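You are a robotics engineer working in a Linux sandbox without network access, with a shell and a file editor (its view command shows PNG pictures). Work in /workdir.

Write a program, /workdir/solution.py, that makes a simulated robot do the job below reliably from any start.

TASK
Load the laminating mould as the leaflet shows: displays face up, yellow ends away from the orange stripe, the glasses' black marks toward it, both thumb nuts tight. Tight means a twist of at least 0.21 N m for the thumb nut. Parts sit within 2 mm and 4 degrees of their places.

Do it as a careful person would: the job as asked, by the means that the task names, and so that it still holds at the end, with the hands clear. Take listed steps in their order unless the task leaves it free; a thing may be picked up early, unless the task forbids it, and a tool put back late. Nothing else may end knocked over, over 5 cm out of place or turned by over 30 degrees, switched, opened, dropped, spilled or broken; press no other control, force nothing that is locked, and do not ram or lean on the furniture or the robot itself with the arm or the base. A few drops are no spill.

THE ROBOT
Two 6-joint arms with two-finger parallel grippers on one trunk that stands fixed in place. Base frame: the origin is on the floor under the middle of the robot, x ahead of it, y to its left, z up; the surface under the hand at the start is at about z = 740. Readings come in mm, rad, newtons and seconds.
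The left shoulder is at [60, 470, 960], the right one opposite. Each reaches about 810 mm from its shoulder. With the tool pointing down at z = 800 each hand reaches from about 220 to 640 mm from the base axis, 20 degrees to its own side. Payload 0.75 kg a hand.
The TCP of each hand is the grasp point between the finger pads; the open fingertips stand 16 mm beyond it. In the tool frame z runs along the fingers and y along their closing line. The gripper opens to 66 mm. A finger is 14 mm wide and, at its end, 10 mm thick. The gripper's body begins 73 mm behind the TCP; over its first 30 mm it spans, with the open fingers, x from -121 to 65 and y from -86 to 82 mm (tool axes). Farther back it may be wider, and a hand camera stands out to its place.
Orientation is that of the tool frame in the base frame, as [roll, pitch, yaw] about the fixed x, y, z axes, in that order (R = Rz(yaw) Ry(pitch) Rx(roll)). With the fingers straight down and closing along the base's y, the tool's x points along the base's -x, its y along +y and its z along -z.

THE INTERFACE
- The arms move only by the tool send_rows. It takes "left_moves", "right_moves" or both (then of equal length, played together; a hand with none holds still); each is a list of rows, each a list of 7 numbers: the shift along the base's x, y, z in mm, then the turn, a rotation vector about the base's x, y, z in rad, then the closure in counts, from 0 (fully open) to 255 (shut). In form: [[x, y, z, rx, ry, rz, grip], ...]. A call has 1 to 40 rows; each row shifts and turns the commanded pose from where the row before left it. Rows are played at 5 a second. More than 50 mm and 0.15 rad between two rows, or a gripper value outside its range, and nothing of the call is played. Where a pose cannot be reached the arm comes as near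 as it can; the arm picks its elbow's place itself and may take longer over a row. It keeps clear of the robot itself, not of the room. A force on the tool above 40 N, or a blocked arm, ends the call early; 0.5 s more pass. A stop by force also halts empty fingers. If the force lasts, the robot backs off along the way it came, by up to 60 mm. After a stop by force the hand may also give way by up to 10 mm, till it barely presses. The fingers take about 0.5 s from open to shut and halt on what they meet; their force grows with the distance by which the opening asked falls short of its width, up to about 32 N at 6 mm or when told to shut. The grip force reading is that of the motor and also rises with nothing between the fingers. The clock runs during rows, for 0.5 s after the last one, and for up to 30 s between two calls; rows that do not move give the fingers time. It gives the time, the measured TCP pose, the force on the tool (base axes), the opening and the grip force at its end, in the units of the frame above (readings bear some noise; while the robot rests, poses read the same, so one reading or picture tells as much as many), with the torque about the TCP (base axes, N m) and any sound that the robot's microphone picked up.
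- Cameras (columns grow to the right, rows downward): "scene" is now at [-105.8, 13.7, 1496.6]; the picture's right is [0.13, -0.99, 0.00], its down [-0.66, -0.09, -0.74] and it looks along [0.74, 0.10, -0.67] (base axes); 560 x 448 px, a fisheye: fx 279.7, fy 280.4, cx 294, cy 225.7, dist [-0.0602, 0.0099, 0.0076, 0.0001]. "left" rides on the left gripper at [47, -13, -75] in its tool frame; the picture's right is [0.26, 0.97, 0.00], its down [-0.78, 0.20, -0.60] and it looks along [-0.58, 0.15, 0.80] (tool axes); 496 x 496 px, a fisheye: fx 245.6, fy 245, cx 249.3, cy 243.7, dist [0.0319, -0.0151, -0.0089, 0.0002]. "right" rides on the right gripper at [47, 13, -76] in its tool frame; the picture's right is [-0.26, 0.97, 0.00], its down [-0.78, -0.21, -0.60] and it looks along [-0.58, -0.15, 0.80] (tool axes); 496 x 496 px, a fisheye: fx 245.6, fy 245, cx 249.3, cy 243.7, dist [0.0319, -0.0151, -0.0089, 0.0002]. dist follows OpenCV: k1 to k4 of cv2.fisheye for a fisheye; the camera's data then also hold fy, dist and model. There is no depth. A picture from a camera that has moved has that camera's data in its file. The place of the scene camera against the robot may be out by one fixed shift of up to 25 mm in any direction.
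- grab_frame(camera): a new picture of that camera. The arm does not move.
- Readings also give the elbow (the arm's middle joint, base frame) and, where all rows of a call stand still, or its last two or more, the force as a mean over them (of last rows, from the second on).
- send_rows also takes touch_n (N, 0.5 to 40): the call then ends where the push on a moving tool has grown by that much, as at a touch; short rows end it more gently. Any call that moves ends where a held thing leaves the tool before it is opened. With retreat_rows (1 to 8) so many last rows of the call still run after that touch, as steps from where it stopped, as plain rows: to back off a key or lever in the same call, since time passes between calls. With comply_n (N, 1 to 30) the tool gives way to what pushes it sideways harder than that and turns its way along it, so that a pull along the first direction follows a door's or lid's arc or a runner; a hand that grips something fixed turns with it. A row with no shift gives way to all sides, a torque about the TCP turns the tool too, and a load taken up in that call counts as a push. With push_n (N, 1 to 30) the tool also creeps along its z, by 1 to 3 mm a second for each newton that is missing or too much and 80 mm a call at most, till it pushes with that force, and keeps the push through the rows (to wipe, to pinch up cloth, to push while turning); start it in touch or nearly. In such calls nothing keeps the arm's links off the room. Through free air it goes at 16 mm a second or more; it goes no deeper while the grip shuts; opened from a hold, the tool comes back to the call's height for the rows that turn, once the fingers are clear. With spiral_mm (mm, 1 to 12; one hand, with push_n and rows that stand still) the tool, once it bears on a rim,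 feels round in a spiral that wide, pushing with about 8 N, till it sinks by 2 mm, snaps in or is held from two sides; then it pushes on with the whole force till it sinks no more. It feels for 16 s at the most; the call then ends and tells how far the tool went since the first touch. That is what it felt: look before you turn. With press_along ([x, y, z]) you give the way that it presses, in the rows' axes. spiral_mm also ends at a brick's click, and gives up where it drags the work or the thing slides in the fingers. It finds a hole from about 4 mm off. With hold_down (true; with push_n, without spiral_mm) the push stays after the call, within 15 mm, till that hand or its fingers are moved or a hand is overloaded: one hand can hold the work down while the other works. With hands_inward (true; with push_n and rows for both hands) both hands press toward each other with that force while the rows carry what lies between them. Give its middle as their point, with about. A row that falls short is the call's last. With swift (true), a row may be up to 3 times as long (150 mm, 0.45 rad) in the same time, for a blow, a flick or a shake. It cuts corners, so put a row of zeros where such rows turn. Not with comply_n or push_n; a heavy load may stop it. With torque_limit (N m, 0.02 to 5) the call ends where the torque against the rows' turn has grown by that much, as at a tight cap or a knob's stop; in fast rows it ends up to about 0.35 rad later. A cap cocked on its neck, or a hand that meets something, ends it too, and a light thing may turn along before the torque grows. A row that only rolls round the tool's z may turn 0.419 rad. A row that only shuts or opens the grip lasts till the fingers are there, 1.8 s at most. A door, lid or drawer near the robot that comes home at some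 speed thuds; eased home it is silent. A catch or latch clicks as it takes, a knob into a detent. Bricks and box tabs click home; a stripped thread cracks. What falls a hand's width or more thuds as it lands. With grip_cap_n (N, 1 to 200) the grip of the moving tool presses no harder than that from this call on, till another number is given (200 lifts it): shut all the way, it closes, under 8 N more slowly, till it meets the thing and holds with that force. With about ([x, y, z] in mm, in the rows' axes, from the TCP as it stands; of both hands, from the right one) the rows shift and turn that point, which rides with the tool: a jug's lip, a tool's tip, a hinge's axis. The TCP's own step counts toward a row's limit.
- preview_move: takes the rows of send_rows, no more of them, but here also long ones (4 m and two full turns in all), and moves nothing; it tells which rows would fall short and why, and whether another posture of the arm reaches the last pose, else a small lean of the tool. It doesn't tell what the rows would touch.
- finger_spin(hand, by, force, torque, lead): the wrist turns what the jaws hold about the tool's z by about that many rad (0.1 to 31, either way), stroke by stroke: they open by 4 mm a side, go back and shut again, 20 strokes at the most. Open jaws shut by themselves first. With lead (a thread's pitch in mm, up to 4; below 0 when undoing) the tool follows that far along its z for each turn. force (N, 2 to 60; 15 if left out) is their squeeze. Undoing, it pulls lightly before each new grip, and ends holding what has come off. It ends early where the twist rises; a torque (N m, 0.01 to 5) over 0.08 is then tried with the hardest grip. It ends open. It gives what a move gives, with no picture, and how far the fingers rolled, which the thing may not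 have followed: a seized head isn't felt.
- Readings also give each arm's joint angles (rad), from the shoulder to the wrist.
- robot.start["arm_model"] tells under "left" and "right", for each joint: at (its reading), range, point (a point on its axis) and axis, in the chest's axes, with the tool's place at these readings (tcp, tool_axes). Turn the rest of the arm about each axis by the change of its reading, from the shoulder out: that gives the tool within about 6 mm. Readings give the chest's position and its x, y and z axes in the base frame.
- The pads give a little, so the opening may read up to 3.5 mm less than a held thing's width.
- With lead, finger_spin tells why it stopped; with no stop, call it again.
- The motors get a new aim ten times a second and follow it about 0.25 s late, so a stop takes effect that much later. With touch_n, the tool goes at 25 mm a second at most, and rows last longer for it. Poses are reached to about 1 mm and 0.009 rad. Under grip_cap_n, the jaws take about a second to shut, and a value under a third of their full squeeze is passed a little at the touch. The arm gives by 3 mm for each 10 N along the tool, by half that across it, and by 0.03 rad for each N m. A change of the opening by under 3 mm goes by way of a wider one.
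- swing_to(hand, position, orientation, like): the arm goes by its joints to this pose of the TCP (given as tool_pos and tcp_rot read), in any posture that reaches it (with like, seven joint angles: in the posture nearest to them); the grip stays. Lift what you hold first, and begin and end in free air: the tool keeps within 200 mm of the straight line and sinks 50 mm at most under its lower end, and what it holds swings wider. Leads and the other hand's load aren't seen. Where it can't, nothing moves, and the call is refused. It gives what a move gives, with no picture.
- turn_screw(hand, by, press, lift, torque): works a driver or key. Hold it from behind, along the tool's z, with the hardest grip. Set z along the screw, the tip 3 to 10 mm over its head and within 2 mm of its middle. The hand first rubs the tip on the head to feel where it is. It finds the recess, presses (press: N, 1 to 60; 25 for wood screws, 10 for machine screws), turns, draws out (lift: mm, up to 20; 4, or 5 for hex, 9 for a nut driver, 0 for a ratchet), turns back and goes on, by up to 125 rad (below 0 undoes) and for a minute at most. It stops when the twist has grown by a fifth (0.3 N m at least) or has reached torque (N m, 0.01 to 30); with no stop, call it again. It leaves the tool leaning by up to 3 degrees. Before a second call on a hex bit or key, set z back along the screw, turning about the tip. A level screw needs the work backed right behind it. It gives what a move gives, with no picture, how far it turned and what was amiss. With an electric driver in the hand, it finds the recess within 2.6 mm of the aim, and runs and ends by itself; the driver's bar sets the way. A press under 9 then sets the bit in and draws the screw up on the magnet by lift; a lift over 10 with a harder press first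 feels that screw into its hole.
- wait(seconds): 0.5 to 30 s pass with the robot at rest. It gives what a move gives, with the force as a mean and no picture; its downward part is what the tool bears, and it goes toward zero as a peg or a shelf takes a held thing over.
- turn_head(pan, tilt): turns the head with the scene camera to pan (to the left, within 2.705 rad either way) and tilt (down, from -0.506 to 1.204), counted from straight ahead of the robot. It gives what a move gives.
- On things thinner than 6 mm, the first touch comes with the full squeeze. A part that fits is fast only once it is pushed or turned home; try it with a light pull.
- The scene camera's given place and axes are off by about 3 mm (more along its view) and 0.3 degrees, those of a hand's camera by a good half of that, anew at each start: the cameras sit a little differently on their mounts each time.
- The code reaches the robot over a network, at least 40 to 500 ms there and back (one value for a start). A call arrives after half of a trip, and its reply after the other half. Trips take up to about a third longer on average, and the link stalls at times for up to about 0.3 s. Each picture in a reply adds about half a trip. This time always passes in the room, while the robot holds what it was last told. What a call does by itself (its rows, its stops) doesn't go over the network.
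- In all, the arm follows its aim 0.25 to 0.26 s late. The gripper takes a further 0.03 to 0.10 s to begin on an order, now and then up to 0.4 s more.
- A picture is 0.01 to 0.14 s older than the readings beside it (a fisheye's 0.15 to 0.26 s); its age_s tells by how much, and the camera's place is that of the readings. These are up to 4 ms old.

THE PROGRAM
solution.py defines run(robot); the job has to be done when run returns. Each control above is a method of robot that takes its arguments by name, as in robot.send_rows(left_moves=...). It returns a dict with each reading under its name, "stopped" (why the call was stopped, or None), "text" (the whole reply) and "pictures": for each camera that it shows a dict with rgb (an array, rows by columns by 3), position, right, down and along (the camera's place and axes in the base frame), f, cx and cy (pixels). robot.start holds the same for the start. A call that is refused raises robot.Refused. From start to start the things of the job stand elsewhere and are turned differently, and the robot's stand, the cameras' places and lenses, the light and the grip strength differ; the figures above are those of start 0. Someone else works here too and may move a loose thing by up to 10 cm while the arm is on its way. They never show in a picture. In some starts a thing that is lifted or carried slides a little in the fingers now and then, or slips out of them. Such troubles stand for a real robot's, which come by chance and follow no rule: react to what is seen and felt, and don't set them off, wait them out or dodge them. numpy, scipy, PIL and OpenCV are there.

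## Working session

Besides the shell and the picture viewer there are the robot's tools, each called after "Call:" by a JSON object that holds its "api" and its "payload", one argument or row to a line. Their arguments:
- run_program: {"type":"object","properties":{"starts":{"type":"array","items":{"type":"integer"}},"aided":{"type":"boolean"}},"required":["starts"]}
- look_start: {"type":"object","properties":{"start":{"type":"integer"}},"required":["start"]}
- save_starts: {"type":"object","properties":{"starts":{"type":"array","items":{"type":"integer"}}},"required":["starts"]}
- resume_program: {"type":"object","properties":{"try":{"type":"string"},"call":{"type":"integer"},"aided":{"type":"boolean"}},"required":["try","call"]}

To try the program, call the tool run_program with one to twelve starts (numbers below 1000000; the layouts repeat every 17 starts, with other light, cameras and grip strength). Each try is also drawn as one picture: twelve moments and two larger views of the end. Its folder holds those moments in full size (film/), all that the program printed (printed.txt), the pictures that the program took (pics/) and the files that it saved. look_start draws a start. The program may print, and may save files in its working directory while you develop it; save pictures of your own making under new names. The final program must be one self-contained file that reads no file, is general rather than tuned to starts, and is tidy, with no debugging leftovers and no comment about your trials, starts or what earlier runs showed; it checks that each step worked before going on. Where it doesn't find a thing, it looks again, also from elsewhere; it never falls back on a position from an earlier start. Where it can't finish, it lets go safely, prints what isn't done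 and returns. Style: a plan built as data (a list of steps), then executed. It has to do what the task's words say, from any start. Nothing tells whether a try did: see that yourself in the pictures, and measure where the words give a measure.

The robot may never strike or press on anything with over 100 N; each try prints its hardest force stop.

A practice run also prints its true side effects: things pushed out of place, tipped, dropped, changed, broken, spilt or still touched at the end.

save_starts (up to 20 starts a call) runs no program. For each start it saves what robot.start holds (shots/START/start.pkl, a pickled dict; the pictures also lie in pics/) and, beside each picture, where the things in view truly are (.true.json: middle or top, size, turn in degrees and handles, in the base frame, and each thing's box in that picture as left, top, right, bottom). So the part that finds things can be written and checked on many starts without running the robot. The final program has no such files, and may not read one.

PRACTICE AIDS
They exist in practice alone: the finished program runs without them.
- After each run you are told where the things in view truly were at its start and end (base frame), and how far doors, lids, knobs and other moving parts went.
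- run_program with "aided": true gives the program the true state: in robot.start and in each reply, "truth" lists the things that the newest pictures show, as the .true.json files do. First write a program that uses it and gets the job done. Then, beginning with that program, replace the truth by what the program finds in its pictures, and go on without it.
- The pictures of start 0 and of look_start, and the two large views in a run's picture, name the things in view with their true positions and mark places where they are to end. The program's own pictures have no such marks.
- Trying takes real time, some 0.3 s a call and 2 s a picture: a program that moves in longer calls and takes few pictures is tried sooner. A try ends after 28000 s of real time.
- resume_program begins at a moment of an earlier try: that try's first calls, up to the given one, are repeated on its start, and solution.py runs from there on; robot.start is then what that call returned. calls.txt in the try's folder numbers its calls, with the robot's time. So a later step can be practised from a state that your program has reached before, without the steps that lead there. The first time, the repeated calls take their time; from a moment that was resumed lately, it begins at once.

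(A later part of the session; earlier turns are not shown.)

```bash
cd /workdir && cat src/55_ground* src/60_bench* src/62_guess*
```

```text
# ---------------------------------------------------------------- room to move

def along_edges(corners, step):
    """Points on the lines between all corners of a convex body, one for each cell of that size."""
    pairs = np.array(list(itertools.combinations(corners, 2)))
    t = np.linspace(0, 1, 2 + int(2 * norm(pairs[:, 0] - pairs[:, 1]).max() / step))[:, None]
    points = np.r_[corners, (pairs[:, :1] + t * (pairs[:, 1:] - pairs[:, :1])).reshape(-1, 3)]
    return points[np.unique(np.floor(points / step), axis=0, return_index=True)[1]]


@functools.cache
def skin(shape):
    """Points on the underside of a shape."""
    low, high = shape.corners.min(0), shape.corners.max(0)
    grid = lattice(*(np.linspace(a + 0.3, b - 0.3, int((b - a) / 6) + 2) for a, b in zip(low[:2], high[:2])), (0,))
    columns = grid[:, None] + np.outer(np.arange(0, high[2]), [0, 0, 1])
    inside = shape.depth(columns.reshape(-1, 3) + [0, 0, 0.05]).reshape(len(grid), -1) > 0
    return columns[np.arange(len(grid)), inside.argmax(1)][inside.any(1)]


def lattice(*axes):
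    return np.array(list(itertools.product(*axes)), float)


TIP = 16.5
FINGERTIP = lattice(np.linspace(-7, 7, 5), np.linspace(0, 10, 4), (TIP, 10, 3))
FINGER = np.vstack([along_edges(part, 8.0) for part in FINGER_PARTS])
FINGER = np.r_[FINGER[FINGER[:, 2] < 0], lattice((-7, 0, 7), (0, 5, 10), (-4, -11))]
BODY = lattice(np.linspace(-121, 65, 12), np.linspace(-86, 86, 11), (-73, -103))


SHEET_FACE = lattice(np.linspace(-28.7, 28.7, 29), np.linspace(-62.7, 62.7, 41), (0,))
SHEET_FACE = SHEET_FACE[norm(np.maximum(np.abs(SHEET_FACE[:, :2]) - [22.6, 56.6], 0)) < 6.4]


def both_fingers(points, gap):
    return np.r_[on_finger(points, 1, gap), on_finger(points, -1, gap)]


class Ground:
    """A map of the things' heights, one cell to a millimetre."""

    CORNER, SIZE = np.array([50, -850]), (900, 1700)

    def __init__(self, things, floor=TABLE):
        self.maps = {0: np.full(self.SIZE, floor, np.float32)}
        for thing in things:
            self.paint(thing.shape, thing.T)

    def paint(self, shape, T):
        for solid in shape.solids:
            corners = apply(T, solid.points)[:, :2] - self.CORNER
            low, high = np.maximum(corners.min(0).astype(int), 0), np.minimum(corners.max(0).astype(int) + 2, self.SIZE)
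            if (high <= low).any():
                continue
            inside = np.zeros(high - low, np.uint8)
            cv2.fillConvexPoly(inside, cv2.convexHull(np.rint((corners - low)[:, ::-1]).astype(np.int32)), 1)
            i, j = np.nonzero(inside)
            planes = solid.planes * [1, 1, 1, -1] @ inv(T)
            planes = planes[planes[:, 2] > 0.3]
            z = (-(np.c_[i, j] + low + self.CORNER) @ planes[:, :2].T - planes[:, 3]) / planes[:, 2]
            np.maximum.at(self.maps[0], (i + low[0], j + low[1]), z.min(1, initial=apply(T, solid.points)[:, 2].max()))

    def height(self, points, grow=0):
        """The greatest height within grow mm of each point."""
        if grow not in self.maps:
            self.maps[grow] = cv2.dilate(self.maps[0], cv2.getStructuringElement(cv2.MORPH_ELLIPSE, (2 * grow + 1,) * 2))
        i, j = (np.clip(points[..., k] + (0.5 - self.CORNER[k]), 0, self.SIZE[k] - 1).astype(np.int32) for k in (0, 1))
        return self.maps[grow][i, j]

    def over(self, T, points, grow):
        """For each pose, how high the points that ride on it stay over the ground."""
        T = T.astype(np.float32)
        placed = points.astype(np.float32) @ np.swapaxes(T[..., :3, :3], -1, -2) + T[..., None, :3, 3]
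        return (placed[..., 2] - self.height(placed, grow)).min(-1)

    def over_hand(self, T, gap, grow=2):
        """The same for the hand without its fingertips."""
        return np.minimum(self.over(T, both_fingers(FINGER, gap), grow + 1), self.over(T, BODY, 12) - 4)

    def over_all(self, T, gap, load=None, grow=12):
        points = both_fingers(FINGERTIP, gap)
        if load is not None:
            points = np.r_[points, load]
        return np.minimum(self.over(T, points, grow), self.over_hand(T, gap, grow - 1))

    def resting(self, T, stiffness):
        """The pose near T in which a sheet lies on the ground; stiffness keeps its tilt near that of T."""
        points = apply(T, SHEET_FACE)
        rises = np.float32(np.c_[self.height(points) - T[2, 3], T[:2, 3] - points[:, :2]])
        start = slope = -T[:2, 2] / T[2, 2]
        for step in (0.025, 0.006, 0.0015):
            slopes = slope + step * lattice(range(-4, 5), range(-4, 5))
            heights = (np.float32(np.c_[np.ones(len(slopes)), slopes]) @ rises.T).max(1)
            best = (heights + stiffness * norm(slopes - start) ** 2).argmin()
            slope = slopes[best]
        return pose(rot(np.cross(T[:3, 2], unit(np.r_[-slope, 1]))) @ T[:3, :3], T[:3, 3] + [0, 0, heights[best]])

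# ---------------------------------------------------------------- the bench: arms, things, looking and travelling

class Trouble(Exception):
    """A step did not go as meant."""


class Lost(Trouble):
    """A thing is not where it was thought to be."""

    def __init__(self, thing):
        super().__init__(f"the {thing.kind.name} is not where it should be")
        self.thing = thing


def sight_noise(T):
    """What a picture cannot be trusted with, for a thing at T in the camera's frame."""
    way, far = unit(inv(T)[:3, 3]), norm(T[:3, 3])
    noise = spread(0.05 + 0.0012 * far, 0.15)
    noise[:3, :3] += np.outer(way, way) * (0.004 * far) ** 2
    return noise


class Bench:
    """What the robot knows of its table, and its ways of looking and of getting about."""

    def __init__(self, robot):
        self.robot, self.belief = robot, Belief()
        self.arms = [Arm(robot, hand, self.belief) for hand in HANDS]
        self.head = Head(robot, self.belief)
        self.things, self.mould, self.top = [], None, None
        self.random = np.random.default_rng(0)

    def add(self, kind, T, cov):
        self.things.append(Thing(self.belief, kind, T, cov))
        return self.things[-1]

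    def forget(self, thing):
        self.things.remove(thing)
        self.uncover(thing)

    def neighbours(self, thing, within=150):
        return [t for t in self.all(GUIDE, NUT, *SHEETS) if t is not thing and t.carrier is None and norm(t.T[:2, 3] - thing.T[:2, 3]) < within]

    def uncover(self, sheet):
        """Takes note that a sheet no longer lies on others."""
        for thing in self.things:
            thing.under = [other for other in thing.under if other is not sheet]

    def all(self, *kinds):
        return [thing for thing in self.things if thing.kind in kinds]

    def ground(self, *without, floor=TABLE):
        return Ground([t for t in self.things if t not in without and t.carrier not in self.arms], floor)

    def covers(self, sheet):
        """The sheets that lie on one, and those on them."""
        found = list(sheet.under)
        for cover in found:
            found += [other for other in cover.under if other not in found and other is not sheet]
        return found

    def lay(self, sheet):
        """Takes in that a loose sheet rests on what is under it, if that agrees with what was seen."""
        above = [other for other in self.all(*SHEETS) if other.carrier is None and sheet not in other.under and other is not sheet]
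        T = self.ground(sheet, *above).resting(sheet.T, 400)
        noise = spread([30, 30, 0.7], [1.0, 0.6, 30])
        d, cov = between(sheet.T, T), self.belief.relative(self.belief.base, sheet.frame)[2]
        note('  lay', sheet.kind.name, d[2:5] * [1, 57, 57], d @ np.linalg.solve(cov + noise, d))
        if d @ np.linalg.solve(cov + noise, d) < 25:
            self.belief.measure(self.belief.base, sheet.frame, T, noise)

    def blockers(self, view, T, shape, but=None, through=()):
        """What may hide a shape at T in the camera's frame. Things in through do so even from just behind it."""
        camera, centre = inv(view.camera()[0]), apply(T, shape.centre)
        found = []
        for thing in self.things:
            place = camera @ thing.T
            other = apply(place, thing.shape.centre)
            apart = np.arccos(np.clip(unit(centre) @ unit(other), -1, 1))
            if thing is not but and apart < 1.2 * (shape.radius / norm(centre) + thing.shape.radius / norm(other)):
                found.append((thing.shape, place, *((2.0, 0.2) if thing in through else (-0.2, 0))))
        return found

    def sight(self, view, thing, least=0.5):
        """Fits a thing to a picture and, if the fit is good, learns from it. Gives the fit and whether it was good."""
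        T, _, cov = self.belief.relative(view.camera, thing.frame)
        noise = sight_noise(T) + spread(3, 1) * (thing.kind is BOARD)
        blockers = self.blockers(view, T, thing.shape, thing, thing.under)
        found = fit(view, thing.shape, T, cov + noise, blockers)
        good = bool(found) and found.share > least and found.support > 60 and found.cost < 45
        if found:
            note('  fit', thing.kind.name, 'share', found.share, 'sup', int(found.support), 'cost', found.cost, between(T, found.T) * [1, 1, 1, 57, 57, 57], '' if good else 'BAD')
        if good:
            self.belief.learn(view.camera, thing.frame, found.T, found.info, noise)
        if good and thing.kind.mark:
            thing.ends = 0.7 * thing.ends + facing(view, thing.kind, found.T, blockers)
            if thing.ends < -0.5 and thing.kind in SHEETS:
                thing.turn(HALF_TURN)
                thing.ends *= -1
        return found, good

    def travel(self, arm, goal, margin=20):
        """Moves to a posture, no higher than it takes to pass over everything. The other arm makes way first."""
        for other in self.arms:
            if other is not arm and goal is not arm.parked and np.abs(other.q - other.parked).max() > 0.1:
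                self.travel(other, other.parked)
        path = arm.q + (goal - arm.q) * np.linspace(0, 1, 60)[:, None]
        tools = arm.pose_at(path)
        room = self.ground(floor=TABLE + 20 * (np.ptp(tools[:, :2, 3], axis=0).max() > 60)).over_all(tools, arm.gap, arm.load_points())
        run = np.r_[0, np.cumsum(norm(np.diff(tools[:, :3, 3], axis=0)) + 100 * norm(np.diff(tools[:, :3, :3], axis=0)).max(1))]
        wanted = np.minimum(margin, np.maximum(np.minimum(room[0] + run / 2, room[-1] + (run[-1] - run) / 2), 8))
        lift = np.maximum(np.maximum(wanted - room, 0) - 0.5 * np.abs(run[:, None] - run), 0).max(1)
        tools = np.concatenate([shift(z=h) @ T[None] for T, h in [(tools[0], lift[0] / 2), *zip(tools, lift), (tools[-1], lift[-1] / 2)]])
        path = np.vstack([arm.solve(tools), goal])
        return arm.follow(path, 30 if arm.load else 45)

    def overview(self, pan, tilt):
        """A picture of the head's camera, with the arms out of its way."""
        for arm in self.arms:
            if np.abs(arm.q - arm.parked).max() > 0.1:
                self.travel(arm, arm.parked)
        return self.head.picture(pan, tilt)

    def outlooks(self, arm, centres, near, far, count=3000):
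        """Random postures from which the hand's camera has one of the points in the free part of its picture."""
        draw, centres = self.random.uniform, self.random.choice(centres, count)
        heading = np.arctan2(*(centres - arm.linkage.shoulder).T[1::-1]) + draw(-1.2, 1.2, count)
        R = turns(2, heading) @ turns(1, draw(-0.9, 0.3, count)) @ DOWN @ turns(2, draw(-np.pi, np.pi, count))
        ways = unit(np.c_[draw(-0.5, 0.35, count), draw(-0.4, 0.4, count), np.ones(count)])
        offsets = arm.eye[:3, 3] + ways * draw(near, far, count)[:, None]
        q = arm.solve(poses(R, centres - np.einsum("nij,nj->ni", R, offsets)))
        q = q[arm.linkage.room(q) > 0.02]
        return q[self.ground().over_all(arm.pose_at(q), arm.gap, arm.load_points()) > 25]

    def prospects(self, arm, q, points):
        """For each posture and point: whether the picture would show it, how steeply and from how far."""
        cameras = arm.pose_at(q) @ arm.eye
        sights = points - cameras[:, None, :3, 3]
        return arm.lens.shows(arm.lens.project(sights @ cameras[:, :3, :3])), -unit(sights)[..., 2], norm(sights)

    def view_of(self, arm, points, near, far, earlier=()):
        """Takes a picture of the points from a posture that is not far away and differs from the earlier ones."""
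        q = self.outlooks(arm, points.mean(0)[None], near, far)
        if not len(q):
            raise Trouble("no place to look from")
        shown, steep, distance = self.prospects(arm, q, points)
        score = (shown * steep * np.sqrt(near / distance)).mean(1) - 0.03 * norm((q - arm.q) * [2, 2, 2, 1, 1, 0.6])
        for other in earlier:
            score -= 0.4 * np.exp(-norm((q - other) * [2, 2, 2, 1.5, 1.5, 0.7]) ** 2)
        self.travel(arm, q[score.argmax()])
        return arm.picture()

    def survey(self, low, high):
        """Takes pictures with the hands' cameras, till they show each place between two corners twice."""
        cells = lattice(np.arange(low[0], high[0], 25), np.arange(low[1], high[1], 25), (TABLE + 10,))
        cells = cells[Ground(self.all(BOARD)).height(cells, 12) <= TABLE]
        wanting, views = np.full(len(cells), 2.0), []
        for arm in sorted(self.arms, key=lambda a: -norm(a.q - a.parked)):
            side = cells[:, 1] * np.sign(arm.linkage.shoulder[1]) > -30
            if not side.any():
                continue
            q = self.outlooks(arm, cells[side], 220, 330)
            shown, steep, distance = self.prospects(arm, q, cells)
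            worth = shown * np.clip((steep - 0.6) / 0.2, 0, 1) * np.clip((420 - distance) / 120, 0, 1)
            chosen = []
            while len(chosen) < 9:
                gain = np.minimum(worth, wanting)[:, side].sum(1)
                if gain.max() < 6:
                    break
                chosen.append(q[gain.argmax()])
                wanting = np.maximum(wanting - worth[gain.argmax()], 0)
                worth[norm(q - chosen[-1]) < 0.4] = 0
            while chosen:
                self.travel(arm, chosen.pop(np.argmin([norm(goal - arm.q) for goal in chosen])))
                views.append(arm.picture())
                self.sight(views[-1], self.mould)
        return views

# ---------------------------------------------------------------- telling from several pictures what lies where

def lying(kind, mm, degrees):
    """Covariance of a thing that lies at an uncertain place: sheets may lie on others, the rest stands on the table."""
    z, tilt = (6, 5) if kind in SHEETS else (0.2, 0.02)
    return spread([mm, mm, z], [tilt, tilt, degrees])


def askew(kind, A, B):
    """How far (mm) the outline of a thing moves between two poses, whichever way round it lies."""
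    d = between(A, B)
    period = kind.turned[1] - kind.turned[0] if kind is not BOARD else 2 * np.pi
    turn = (yaw_of(B) - yaw_of(A) + period / 2) % period - period / 2
    return norm(d[:2]) + abs(turn) * min(kind.shape.radius, 70)


def rivals(kind):
    """The kinds whose edges may be taken for those of this one."""
    return SHEETS if kind in SHEETS else (kind,)


def best_views(views, points):
    worth = np.array([view.worth(points).mean() for view in views])
    return [views[i] for i in np.argsort(-worth)[:4] if worth[i] > 0.3 * worth.max()]


class Guess:
    """A place where a thing may lie, and how well the pictures bear that out."""

    def __init__(self, kind, T, views):
        self.kind, self.T, self.score = kind, T, 0.0
        self.views = best_views(views, apply(T, kind.shape.points[::len(kind.shape.points) // 40]))

    def weigh(self, bench):
        results = [self.tried(bench, self.T)]
        if self.kind.mark and 0.35 < results[0][0] < 0.7:
            results.append(self.tried(bench, self.T @ HALF_TURN))
        self.score, self.T = max(results, key=lambda result: result[0])

    def tried(self, bench, place):
        kind, cov = self.kind, lying(self.kind, 5, 5)
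        found = expected = ends = 0.0
        for view in self.views:
            T = inv(view.camera()[0]) @ place
            noise = sight_noise(T) + spread(0.7, 0.2)
            blockers = bench.blockers(view, T, kind.shape, through=bench.all(*rivals(kind)))
            f = fit(view, kind.shape, T, cov + noise, blockers)
            if f is None:
                continue
            found, expected = found + f.support, expected + f.length
            if f.share > 0.4 and f.support > 40:
                place = place @ nudge(cov @ np.linalg.solve(cov + noise, between(T, f.T)))
                cov = cov - cov @ np.linalg.solve(np.eye(6) + f.info @ (cov + noise), f.info) @ cov
                ends += facing(view, kind, f.T, blockers) if kind.mark else 0
            elif found < 0.3 * expected > 60:
                break
        return found / (expected + 90), place @ HALF_TURN if ends < 0 else place


def guesses(bench, views, kind, low, high):
    """The likeliest places for things of a kind, weighed."""
    places, found, known = [], [], [thing for thing in bench.things if thing.kind is not REST]
    for score, T in sorted((c for view in views for c in candidates(view, kind, low, high, known)), key=lambda c: -c[0]):
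        same = next((place for place in places if askew(kind, place[1], T) < 10), None)
        if same:
            same[0] += 0.3 * max(score - 0.33, 0)
        else:
            places.append([score, T])
    for _, T in sorted(places, key=lambda place: -place[0]):
        if len(found) < 2 * kind.count + 4 + 10 * bool(bench.all(*rivals(kind))) and all(askew(kind, guess.T, T) > (22 if guess.score > 0.5 else 10) for guess in found):
            found.append(Guess(kind, T, views))
            found[-1].weigh(bench)
    return found


def within(sheet, points, margin):
    """Which points lie over or under a sheet, grown by the margin."""
    return (np.abs(apply(inv(sheet.T), points)[:, :2]) < SHEET.max(0) + margin).all(1)


def overlapping(bench, sheet):
    """The other loose sheets that lie on a sheet or under it."""
    others = [other for other in bench.all(*SHEETS) if sheet.kind in SHEETS and other is not sheet and other.carrier is None]
    return [other for other in others if within(other, apply(sheet.T, sheet.shape.points), -0.5).any()]


def crossing(bench, views, sheet, other):
    """How plainly the edges of a sheet show where they cross another; below 0 if they do not."""
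    inside = within(other, apply(sheet.T, sheet.shape.points), -2)
    verdict = 0.0
    for view in best_views(views, apply(sheet.T, sheet.shape.points[inside])) if inside.any() else ():
        T = inv(view.camera()[0]) @ sheet.T
        found = refine(view, sheet.shape, T, T, spread(1.0, 0.3), bench.blockers(view, T, sheet.shape, sheet, [other, *sheet.under]))
        thirds = [b for b in bench.blockers(view, T, sheet.shape, sheet, sheet.under) if norm(b[1] - inv(view.camera()[0]) @ other.T).max() > 1e-6]
        e = Edges(view, sheet.shape, found.T if found else T, thirds)
        if inside[e.index].any():
            contrast = e.find(view, 1.5)[1]
            verdict += ((contrast ** 2 / (contrast ** 2 + 14.0 ** 2) - 0.4) * e.weight)[inside[e.index]].sum()
    return verdict


def stack(bench, views, sheet):
    """Tells for each sheet that overlaps this one which of the two lies on top."""
    for other in overlapping(bench, sheet):
        points = apply(sheet.T, sheet.shape.points)
        higher = apply(inv(other.T), points[within(other, points, 0)])[:, 2].mean() - (sheet.kind.height + other.kind.height) / 2
        a, b = crossing(bench, views, sheet, other), crossing(bench, views, other, sheet)
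        note('stack', sheet.kind.name, sheet.T[:2, 3].round(), other.kind.name, other.T[:2, 3].round(), a, b, higher)
        upper, lower = (sheet, other) if a - b + 4 * higher > 0 else (other, sheet)
        upper.under = [thing for thing in upper.under if thing is not lower]
        lower.under = [thing for thing in lower.under if thing is not upper] + [upper]


def discover(bench, views, kinds, low=LOW, high=HIGH):
    """Adds the things of these kinds that the pictures show and that are not yet known, the clearest first."""
    def wanted(kind):
        return len(bench.all(kind)) < kind.count

    open_guesses = [guess for kind in kinds if wanted(kind) for guess in guesses(bench, views, kind, low, high)]
    added = []
    while open_guesses:
        best = max(open_guesses, key=lambda guess: guess.score)
        note('best', best.kind.name, best.score, best.T[:3, 3], np.array([g.score for g in open_guesses if g.kind is best.kind]))
        if best.score < (0.57 if best.kind in SHEETS else 0.52 if added else 0.48):
            break
        T = best.T if best.kind in SHEETS else flat(*best.T[:2, 3], TABLE, yaw_of(best.T))
        thing = bench.add(best.kind, T, lying(best.kind, 3, 2))
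        thing.under = overlapping(bench, thing)
        for view in best.views:
            bench.sight(view, thing, 0.4)
        stack(bench, views, thing)
        added.append(thing)
        open_guesses = [guess for guess in open_guesses if guess is not best and wanted(guess.kind)]
        for guess in open_guesses:
            if norm(guess.T[:2, 3] - best.T[:2, 3]) < guess.kind.shape.radius + best.kind.shape.radius:
                guess.weigh(bench)
    return added + discover(bench, views, kinds, low, high) if added else []
```

```bash
cd /workdir && cat src/65_stock* src/70_holds* src/72_routes* src/74_shoves*
```

```text
# ---------------------------------------------------------------- taking stock of the table

def find_mould(bench):
    """Finds the mould with the head's camera, and gives that picture."""
    for pan, tilt in ((0, 0.8), (0.35, 0.85), (-0.35, 0.85), (0, 1.05), (0, 0.55)):
        view = bench.overview(pan, tilt)
        camera, wide = view.camera()[0], spread([6, 6, 1], [0.2, 0.2, 3])
        fits = [fit(view, MOULD.shape, inv(camera) @ T, wide) for _, T in candidates(view, MOULD, LOW, HIGH, [])]
        fits = [f for f in fits if f and f.share > 0.47 and f.support > 100]
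        if fits:
            T = max(fits, key=lambda f: f.share * f.support ** 0.5).T
            T = camera @ T @ (HALF_TURN if facing(view, MOULD, T) < 0 else np.eye(4))
            bench.mould = bench.mould or bench.add(MOULD, T, spread(1, 1))
            bench.mould.put(flat(*T[:2, 3], TABLE, yaw_of(T)), [20, 20, 0.1], [0.03, 0.03, 2])
            bench.sight(view, bench.mould, 0.45)
            return view
    raise Trouble("the mould is not to be seen")


def calibrate(bench, arm):
    """Shows the mould to a hand's camera from several sides, which tells the errors of the arm."""
    postures, good = [], 0
    while good < 5:
        if len(postures) - good in (3, 6):
            find_mould(bench)
        if len(postures) - good > 8:
            raise Trouble(f"the {arm.hand} hand's camera does not find the mould")
        points = apply(bench.mould.T, lattice((-110, -40, 40, 110), (-75, 0, 75), (DECK,)))
        view = bench.view_of(arm, points, *((170, 290) if good else (260, 330)), postures)
        postures.append(arm.q)
        good += bench.sight(view, bench.mould)[1]


class TableTop:
    """Where the head's camera shows the table to be bare but for the things of the job."""

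    CELL = 4.0

    def __init__(self, view, things):
        plan = view.from_above(LOW, HIGH, TABLE, self.CELL)
        taken = view.shadows([thing for thing in things if thing.kind is not BOARD], LOW, plan.clear.shape, TABLE, self.CELL)
        beside = ~taken & (cv2.dilate(taken.astype(np.uint8), np.ones((15, 15), np.uint8)) > 0)
        colour = np.log(plan.smooth + 8)
        colour -= np.median(colour[beside], 0)
        light = colour.mean(2)
        bare = (norm(colour - light[..., None]) < 0.07) & (np.abs(light) < 0.25) & (plan.clear > 0)
        among = cv2.fillConvexPoly(np.zeros_like(plan.clear), cv2.convexHull(cv2.findNonZero(np.uint8(taken))), 1)
        mask = cv2.morphologyEx(np.uint8(bare | taken), cv2.MORPH_CLOSE, np.ones((2, 2), np.uint8))
        self.mask = cv2.erode(mask, np.ones((5, 5), np.uint8), borderValue=0) & cv2.dilate(among, np.ones((7, 7), np.uint8)) > 0

    def bare(self, points):
        j, i = (np.clip((points[..., k] - LOW[k]) / self.CELL + 0.5, 0, self.mask.shape[1 - k] - 1).astype(int) for k in (0, 1))
        return self.mask[i, j]


def take_stock(bench):
    """Finds all the things of the job, and learns the arms' errors on the way."""
    overview = find_mould(bench)
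    for arm in bench.arms:
        calibrate(bench, arm)
    boards = discover(bench, [overview], [BOARD], *BACK)
    views = bench.survey(LOW, HIGH)
    for board in boards:
        bench.forget(board)
    discover(bench, [overview] + views, [BOARD], *BACK)
    discover(bench, [overview] + views, [PLATE])
    discover(bench, views, SHEETS)
    discover(bench, [overview] + views, [REST, GUIDE, NUT])
    for sheet in sorted(bench.all(*SHEETS), key=lambda sheet: -len(bench.covers(sheet))):
        sheet.loosen([0, 0, 2], [1.5, 1.5, 0])
        bench.lay(sheet)
    bench.top = TableTop(overview, bench.things)

# ---------------------------------------------------------------- ways to hold a thing

@dataclass
class Grip:
    """How a kind of thing is held."""
    width: float            # between the fingers
    force: float            # N
    press: float            # how much deeper than its hold the hand is sent
    release: float          # the opening at which it is let go
    drop: float             # how high over its place in the mould it is let go, to slide home on the pins or guides


GRIPS = {GUIDE: Grip(14.2, 20, 0, 22, 10), PLATE: Grip(19.4, 40, 0, 34, 2), NUT: Grip(30, 15, 0, 44, 0),
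         PAD: Grip(58, 10, 2.5, OPEN, 8), DISPLAY: Grip(58, 10, 2.5, OPEN, 5), GLASS: Grip(58, 10, 2.5, OPEN, 3.5)}
LEANS = (0, -0.15, 0.15, -0.3, 0.3, -0.45, 0.45, -0.6, -0.74, -0.87)


def tool_at(point, spin, lean):
    """The tool's pose with its fingertips' lowest edge at a point. Without spin the fingers close along y;
    they lean about that line, below 0 with the camera's side down."""
    R = turns(2, spin) @ turns(1, lean) @ DOWN
    return pose(R, np.array(point) - R @ [-7 * np.sign(lean), 0, TIP])


class Holds:
    """Poses of the tool in a thing's frame, before and after the jaws have turned the thing straight;
    the opening at which they come down, what they hold between them, and how risky each is."""

    def __init__(self, before, after, gap, width, risk):
        self.before, self.after, self.gap, self.width, self.risk = (np.array(a) for a in (before, after, gap, width, risk))

    def __getitem__(self, i):
        return Holds(self.before[i], self.after[i], self.gap[i], self.width[i], self.risk[i])


@functools.cache
def holds(kind, plain=False):
    """The ways to hold a kind of thing; the plain ones are those for a thing that lies clear of others."""
    found = []

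    def offer(point, spins, gap, risk, skew=0.0, roll=0.0, width=GRIPS[kind].width):
        for spin, lean in itertools.product(spins, LEANS) if risk <= (0 if plain else 3.5) else ():
            after = pose(turns(1, roll), (0, 0, -29 * abs(roll))) @ tool_at(point, spin, lean)
            before = shift(*point) @ flat(0, 0, 0, skew) @ inv(shift(*point)) @ after
            droop = abs(lean) * norm(np.array(point[:2])) / 15 * (kind in SHEETS)
            found.append((before, after, gap, width, risk + 1.6 * lean ** 2 + droop))

    along, across = (0, np.pi), (np.pi / 2, -np.pi / 2)
    if kind in SHEETS:
        for y, skew, roll in itertools.product((0, -10, 10, -20, 20, -32, 32), (0, -0.11, 0.11, -0.22, 0.22), (0, -0.06, 0.06, -0.12, 0.12)):
            offer((0, y, 0), across, OPEN, (y / 25) ** 2 + 40 * skew ** 2 + 80 * roll ** 2, skew, roll)
    elif kind is GUIDE:
        for x, z, gap, skew in itertools.product((0, -9, 9), (8, 12), (34, 24), (0, -0.3, 0.3, -0.6, 0.6)):
            if gap > 30 or not skew:
                offer((x, 0, z), along, gap + 15 * abs(skew), abs(x) / 25 + (z - 8) / 8 + (34 - gap) / 25 + 3 * skew ** 2, skew)
    elif kind is PLATE:
        offer((0, 0, 17), across, 40, 0)
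        offer((0, 0, 19), along, OPEN, 2.0, width=63.6)
    else:
        for gap in (46, 38):
            offer((0, 0, 6), np.arange(12) * np.pi / 6, gap, (46 - gap) / 25)
    return Holds(*zip(*found))


def reach(arm, tools, lift=28):
    """How risky it is to work at each pose of the tool: endless if it, or the place above it, is at the arm's limits."""
    outward = 4 * unit((tools[..., :3, 3] - arm.linkage.shoulder) * [1, 1, 0])
    low, high = (arm.solve(poses(tools[..., :3, :3], tools[..., :3, 3] + outward + [0, 0, up])) for up in (-3, lift))
    room = np.minimum(arm.linkage.room(low), arm.linkage.room(high))
    return np.where((room > 0) & (np.abs(high - low).max(-1) < 0.5), 0.6 * np.exp(-np.maximum(room, 0) / 0.06), np.inf)


class Surroundings:
    """What stands about a thing that is to be taken or put down."""

    def __init__(self, bench, thing, *without):
        others = [other for other in bench.things if other not in (thing, *without) and other.carrier not in bench.arms]
        self.thing, self.ground = thing, Ground(others)
        self.loose = Ground([other for other in others if other.kind not in (REST, MOULD) and other.carrier is None], 0)

    def risk(self, arm, tools, gap, width):
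        """How risky it is for the fingers to come down, or to open, at each pose of the tool."""
        risk = reach(arm, tools)
        gap, width = np.broadcast_to(gap, risk.shape), np.broadcast_to(width, risk.shape)
        for opening, held in set(zip(gap[risk < np.inf], width[risk < np.inf])):
            chosen = (risk < np.inf) & (gap == opening) & (width == held)
            risk[chosen] += self.crowding(tools[chosen], opening, held)
        return risk

    def crowding(self, tools, gap, width):
        kind = self.thing.kind
        tips = np.r_[both_fingers(FINGERTIP, gap), both_fingers(FINGERTIP, width)]
        near, wide = (self.ground.over(tools, tips, grow) for grow in (1, 3))
        hand = self.ground.over_hand(tools, gap) - GRIPS[kind].press
        risk = np.where(hand > 0, 0.5 * np.exp(-np.maximum(hand, 0) / 4), np.inf)
        if kind not in SHEETS:
            return np.where(near > -1, risk + 0.8 * (wide < 0) + 0.8 * (near < 0), np.inf)
        bite = kind.height + np.minimum(self.ground.over(tools, both_fingers(FINGERTIP, width + 1), 1), near + 1.5)
        risk += np.interp(bite, (0, 1, 3), (3, 0.5, 0)) + 1.0 * (kind.height + wide < -1.5)
        return np.where(bite > -0.2, risk + 2.0 * (self.loose.over(tools, tips, 2) < GRIPS[kind].press + 0.5), np.inf)

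# ---------------------------------------------------------------- routes: which hand, which hold, and which stops on the way

STOP_RISK = 2.0


def free_spots(bench, around, count=350):
    """Poses in which the thing would stand firmly and clear of others: on the table, the sheet rest or the press plate."""
    kind, draw = around.thing.kind, bench.random.uniform
    places = np.c_[draw(LOW, HIGH, (6000, 2)), np.zeros(6000)]
    places = places[bench.top.bare(places) & (around.loose.height(places, 18) == 0)]
    spots, under = poses(turns(2, draw(-np.pi, np.pi, len(places))), places), skin(kind.shape)
    points = np.float32(under @ np.swapaxes(spots[:, :3, :3], 1, 2) + places[:, None])
    spots[:, 2, 3] = z = (around.ground.height(points, 3) - under[:, 2]).max(1)
    touching = around.ground.height(points) - under[:, 2] > z[:, None] - 0.7
    firm = np.ones(len(spots), bool)
    for way in disc(0, 0, 1, 8):
        extent = under[:, :2] @ way
        firm &= np.where(touching, extent, 0).max(1) >= min(11, 0.9 * extent[under[:, 2] == 0].max())
    off_mould = Ground([bench.mould], 0).height(points, 12).max(1) == 0
    on_plate = (kind is NUT) & (np.abs(z - TABLE - 40) < 5)
    clear = bench.top.bare(points).all(1) & (around.loose.height(points, 18).max(1) == 0) & (off_mould | on_plate)
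    return spots[firm & clear][:count]


def spots_across(bench, around):
    """Poses in which a sheet would lie across both bays of the mould, where both hands get at it."""
    offered = lattice((-6, 0, 6), (-0.3, -0.15, 0, 0.15, 0.3), (-np.pi / 2, np.pi / 2))
    return np.array([around.ground.resting(bench.mould.T @ flat(0, y, BED, skew + way), 25) for y, skew, way in offered])


@dataclass
class Leg:
    """One carry: the hand, its hold, and where it puts the thing."""
    risk: float
    thing: Thing
    arm: Arm
    hold: Holds
    to: np.ndarray
    final: bool


class Routes:
    """The ways in which a thing can get to a goal, with up to two stops at which the hold or the hand is changed."""

    def __init__(self, bench, thing, *without):
        self.bench, self.thing, self.kind = bench, thing, thing.kind
        self.around = Surroundings(bench, thing, *without)
        self.plain = holds(self.kind, True)

    def spots(self):
        spots = free_spots(self.bench, self.around)
        return np.r_[spots, spots_across(self.bench, self.around)] if self.kind in SHEETS else spots

    def at_spots(self):
        return {arm: self.setting(arm, self.spots, self.plain) for arm in self.bench.arms}

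    def setting(self, arm, places, held):
        """The risk of putting the thing down, for each place and each hold."""
        gap = np.minimum(GRIPS[self.kind].release - GRIPS[self.kind].width + held.width, OPEN)
        return self.around.risk(arm, places[:, None] @ held.after, gap, held.width)

    def finishing(self, arm, goals, held):
        """The same for the goals, where the hand should be upright: for a nut it has to be."""
        lean = np.arccos(np.clip(-held.after[:, 2, 2], -1, 1))
        risk = self.setting(arm, shift(z=GRIPS[self.kind].drop) @ goals, held) + 2.5 * lean ** 2
        return np.where((lean > 0.12) & (self.kind is NUT), np.inf, risk)

    def remaining(self, goals):
        """For each spot, the risk of getting from it to a goal."""
        left = np.full(len(self.spots), np.inf)
        for _ in range(2):
            ways = []
            for arm, at in self.at_spots.items():
                onward = np.minimum(self.finishing(arm, goals, self.plain).min(0), (at + left[:, None]).min(0, initial=np.inf))
                ways.append((at + self.plain.risk + onward).min(1))
            left = STOP_RISK + np.minimum(*ways)
        return left

    def takings(self, arm):
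        """The better holds in which a hand can take the thing where it lies, each with its whole risk."""
        offered = holds(self.kind)
        risk = offered.risk + self.around.risk(arm, self.thing.T @ offered.before, offered.gap, offered.width)
        risk += self.thing.misses * self.bench.random.uniform(0.5, 1.5, len(risk))
        order = np.argsort(risk)[:np.isfinite(risk).sum()]
        order = order[np.sort(np.unique(offered.after[order, :3, :3].round(3).reshape(len(order), 9), axis=0, return_index=True)[1])]
        found = offered[order]
        found.risk = risk[order]
        return found

    def safest(self, arm, held, places, onward, final):
        risk = held.risk + onward + norm(places[:, None, :2, 3] - self.thing.T[:2, 3]) / 1500
        place, hold = np.unravel_index(risk.argmin(), risk.shape)
        return Leg(risk.min(), self.thing, arm, held[hold], places[place], final)

    def best(self, goals, aside=False):
        """The first leg of the best route, or None. With aside it ends at a stop, wherever the goals are."""
        carrier, legs = self.thing.carrier, []
        if carrier in self.bench.arms:
            held = inv(self.thing.local)
            choices = {carrier: Holds([held], [held], [OPEN], [carrier.hold.width], [0.0])}
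        else:
            choices = {arm: self.takings(arm) for arm in self.bench.arms}
        choices = {arm: held for arm, held in choices.items() if len(held.risk)}
        for arm, held in choices.items() if not aside else ():
            legs.append(self.safest(arm, held, goals, self.finishing(arm, goals, held), True))
        least = min((held.risk.min() for held in choices.values()), default=np.inf)
        if min((leg.risk for leg in legs), default=np.inf) > least + STOP_RISK + 0.5 and len(self.spots):
            left = np.minimum(self.remaining(goals), 50 if aside or carrier in self.bench.arms else np.inf)
            left[aside & (norm(self.spots[:, :2, 3] - self.bench.mould.T[:2, 3]) < 80)] = np.inf
            for arm, held in choices.items():
                legs.append(self.safest(arm, held, self.spots, self.setting(arm, shift(z=2) @ self.spots, held) + left[:, None], False))
        return min((leg for leg in legs if leg.risk < np.inf), key=lambda leg: leg.risk, default=None)

# ---------------------------------------------------------------- drawing a sheet to where it can be taken

@dataclass
class Shove:
    """Both fingertips press on a sheet and draw it along. The poses are given in the sheet's frame at the start."""
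    risk: float
    thing: Thing
    arm: Arm
    gap: float
    tools: np.ndarray
    to: np.ndarray


def slid(T, x, y, yaw):
    return pose(turns(2, yaw) @ T[:3, :3], T[:3, 3] + [x, y, 0])


def sliding(ground, start, move):
    """The poses through which a sheet goes when it is drawn along, or None if it would run into something."""
    steps = int((norm(move[:2]) + 60 * abs(move[2])) / 4) + 1
    path = [start]
    for _ in range(steps):
        T = slid(path[-1], *move / steps)
        rim = apply(T, GLASS.shape.points[~GLASS.shape.marked] * [1, 1, 0])
        before = path[-1][2, 3] - (rim[:, :2] - path[-1][:2, 3]) @ path[-1][:2, 2] / path[-1][2, 2]
        if (ground.height(rim, 1) > np.maximum(rim[:, 2], before) + 1.3).any():
            return None
        path.append(ground.resting(T, 25))


def pressings(around, arm, path):
    """The ways in which a hand can press on a sheet all along its path: (risk, gap, the tool's poses)."""
    for spin in np.arange(24) * np.pi / 12:
        across = (path @ flat(0, 0, 0, spin))[:, :3, 1]
        level = unit(np.cross(across, [0, 0, 1]))
        frames = poses(np.stack([level, across, np.cross(level, across)], 2), (path @ [0, 0, around.thing.kind.height, 1])[:, :3])
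        gap = min(OPEN, 2 * (20 / max(abs(np.sin(spin)), 0.1) - 10))
        for lean in (0.3, -0.3, 0.45, -0.45, -0.6, -0.74, -0.87):
            tools = frames @ tool_at((0, 0, 0), 0, lean)
            risk = reach(arm, tools).max()
            if risk < np.inf and around.ground.over_hand(tools, gap).min() > 5:
                yield risk + lean ** 2 + (OPEN - gap) / 40, gap, tools


def best_shove(bench, sheet):
    """The safest way to draw a sheet to a place where a hand can take it, or None."""
    routes, start = Routes(bench, sheet), sheet.T
    around, plain = routes.around, routes.plain

    def taking(places):
        return np.min([(routes.setting(arm, places, plain) + plain.risk).min(1) for arm in bench.arms], 0)

    moves = bench.random.uniform(-1, 1, (3000, 3)) * [140, 140, 0.9] * bench.random.uniform(0.3, 1, (3000, 1))
    moves = moves[(norm(moves[:, :2]) > 70 * np.abs(moves[:, 2])) & (norm(moves[:, :2]) > 12)]
    moves = moves[np.argsort(norm(moves[:, :2]) + 60 * np.abs(moves[:, 2]))]
    ends = np.array([flat(*start[:2, 3] + move[:2], start[2, 3], yaw_of(start) + move[2]) for move in moves])
    within_reach = np.min([reach(arm, ends[:, None] @ plain.after).min(1) for arm in bench.arms], 0) < np.inf
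    found, rim = [], at_height(SHEET, 0)
    for move, end in zip(moves[within_reach], ends[within_reach]):
        if len(found) < 40 and bench.top.bare(apply(end, rim)).all() and (path := sliding(around.ground, start, move)) is not None:
            risk = np.minimum(taking(path[[-1, len(path) * 3 // 4]]), [np.inf, 6]) @ [0.7, 0.3]
            crossed = (around.loose.height(apply(end, SHEET_FACE), 3) > 0).mean()
            if risk < np.inf:
                found.append((risk + len(path) / 16 + 4 * crossed, path))
    shoves = []
    for risk, path in sorted(found, key=lambda f: f[0])[:5]:
        for arm in bench.arms:
            shoves += [Shove(1.5 + sheet.shoves + risk + more, sheet, arm, gap, inv(start) @ tools, inv(start) @ path[-1])
                       for more, gap, tools in pressings(around, arm, path)]
    return min(shoves, key=lambda shove: shove.risk, default=None)


def next_move(bench, thing, goals, aside=False):
    """What to do next to get a thing to a goal: carry it, draw it along, or carry a neighbour out of the way."""
    leg = Routes(bench, thing).best(goals(thing), aside)
    if leg and (leg.hold.risk < 3 or thing.carrier in bench.arms):
        return leg
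    moves = [(leg.hold.risk, leg)] if leg else []
    if thing.kind in SHEETS and (shove := best_shove(bench, thing)):
        moves.append((shove.risk, shove))
    for other in bench.neighbours(thing):
        if not other.under:
            then = Routes(bench, thing, other).best(goals(thing), aside)
            first = then and then.hold.risk < 3 and Routes(bench, other).best(goals(other), True)
            if first:
                moves.append((then.hold.risk + first.hold.risk + STOP_RISK, first))
    return min(moves, key=lambda move: move[0], default=(0, None))[1]
```

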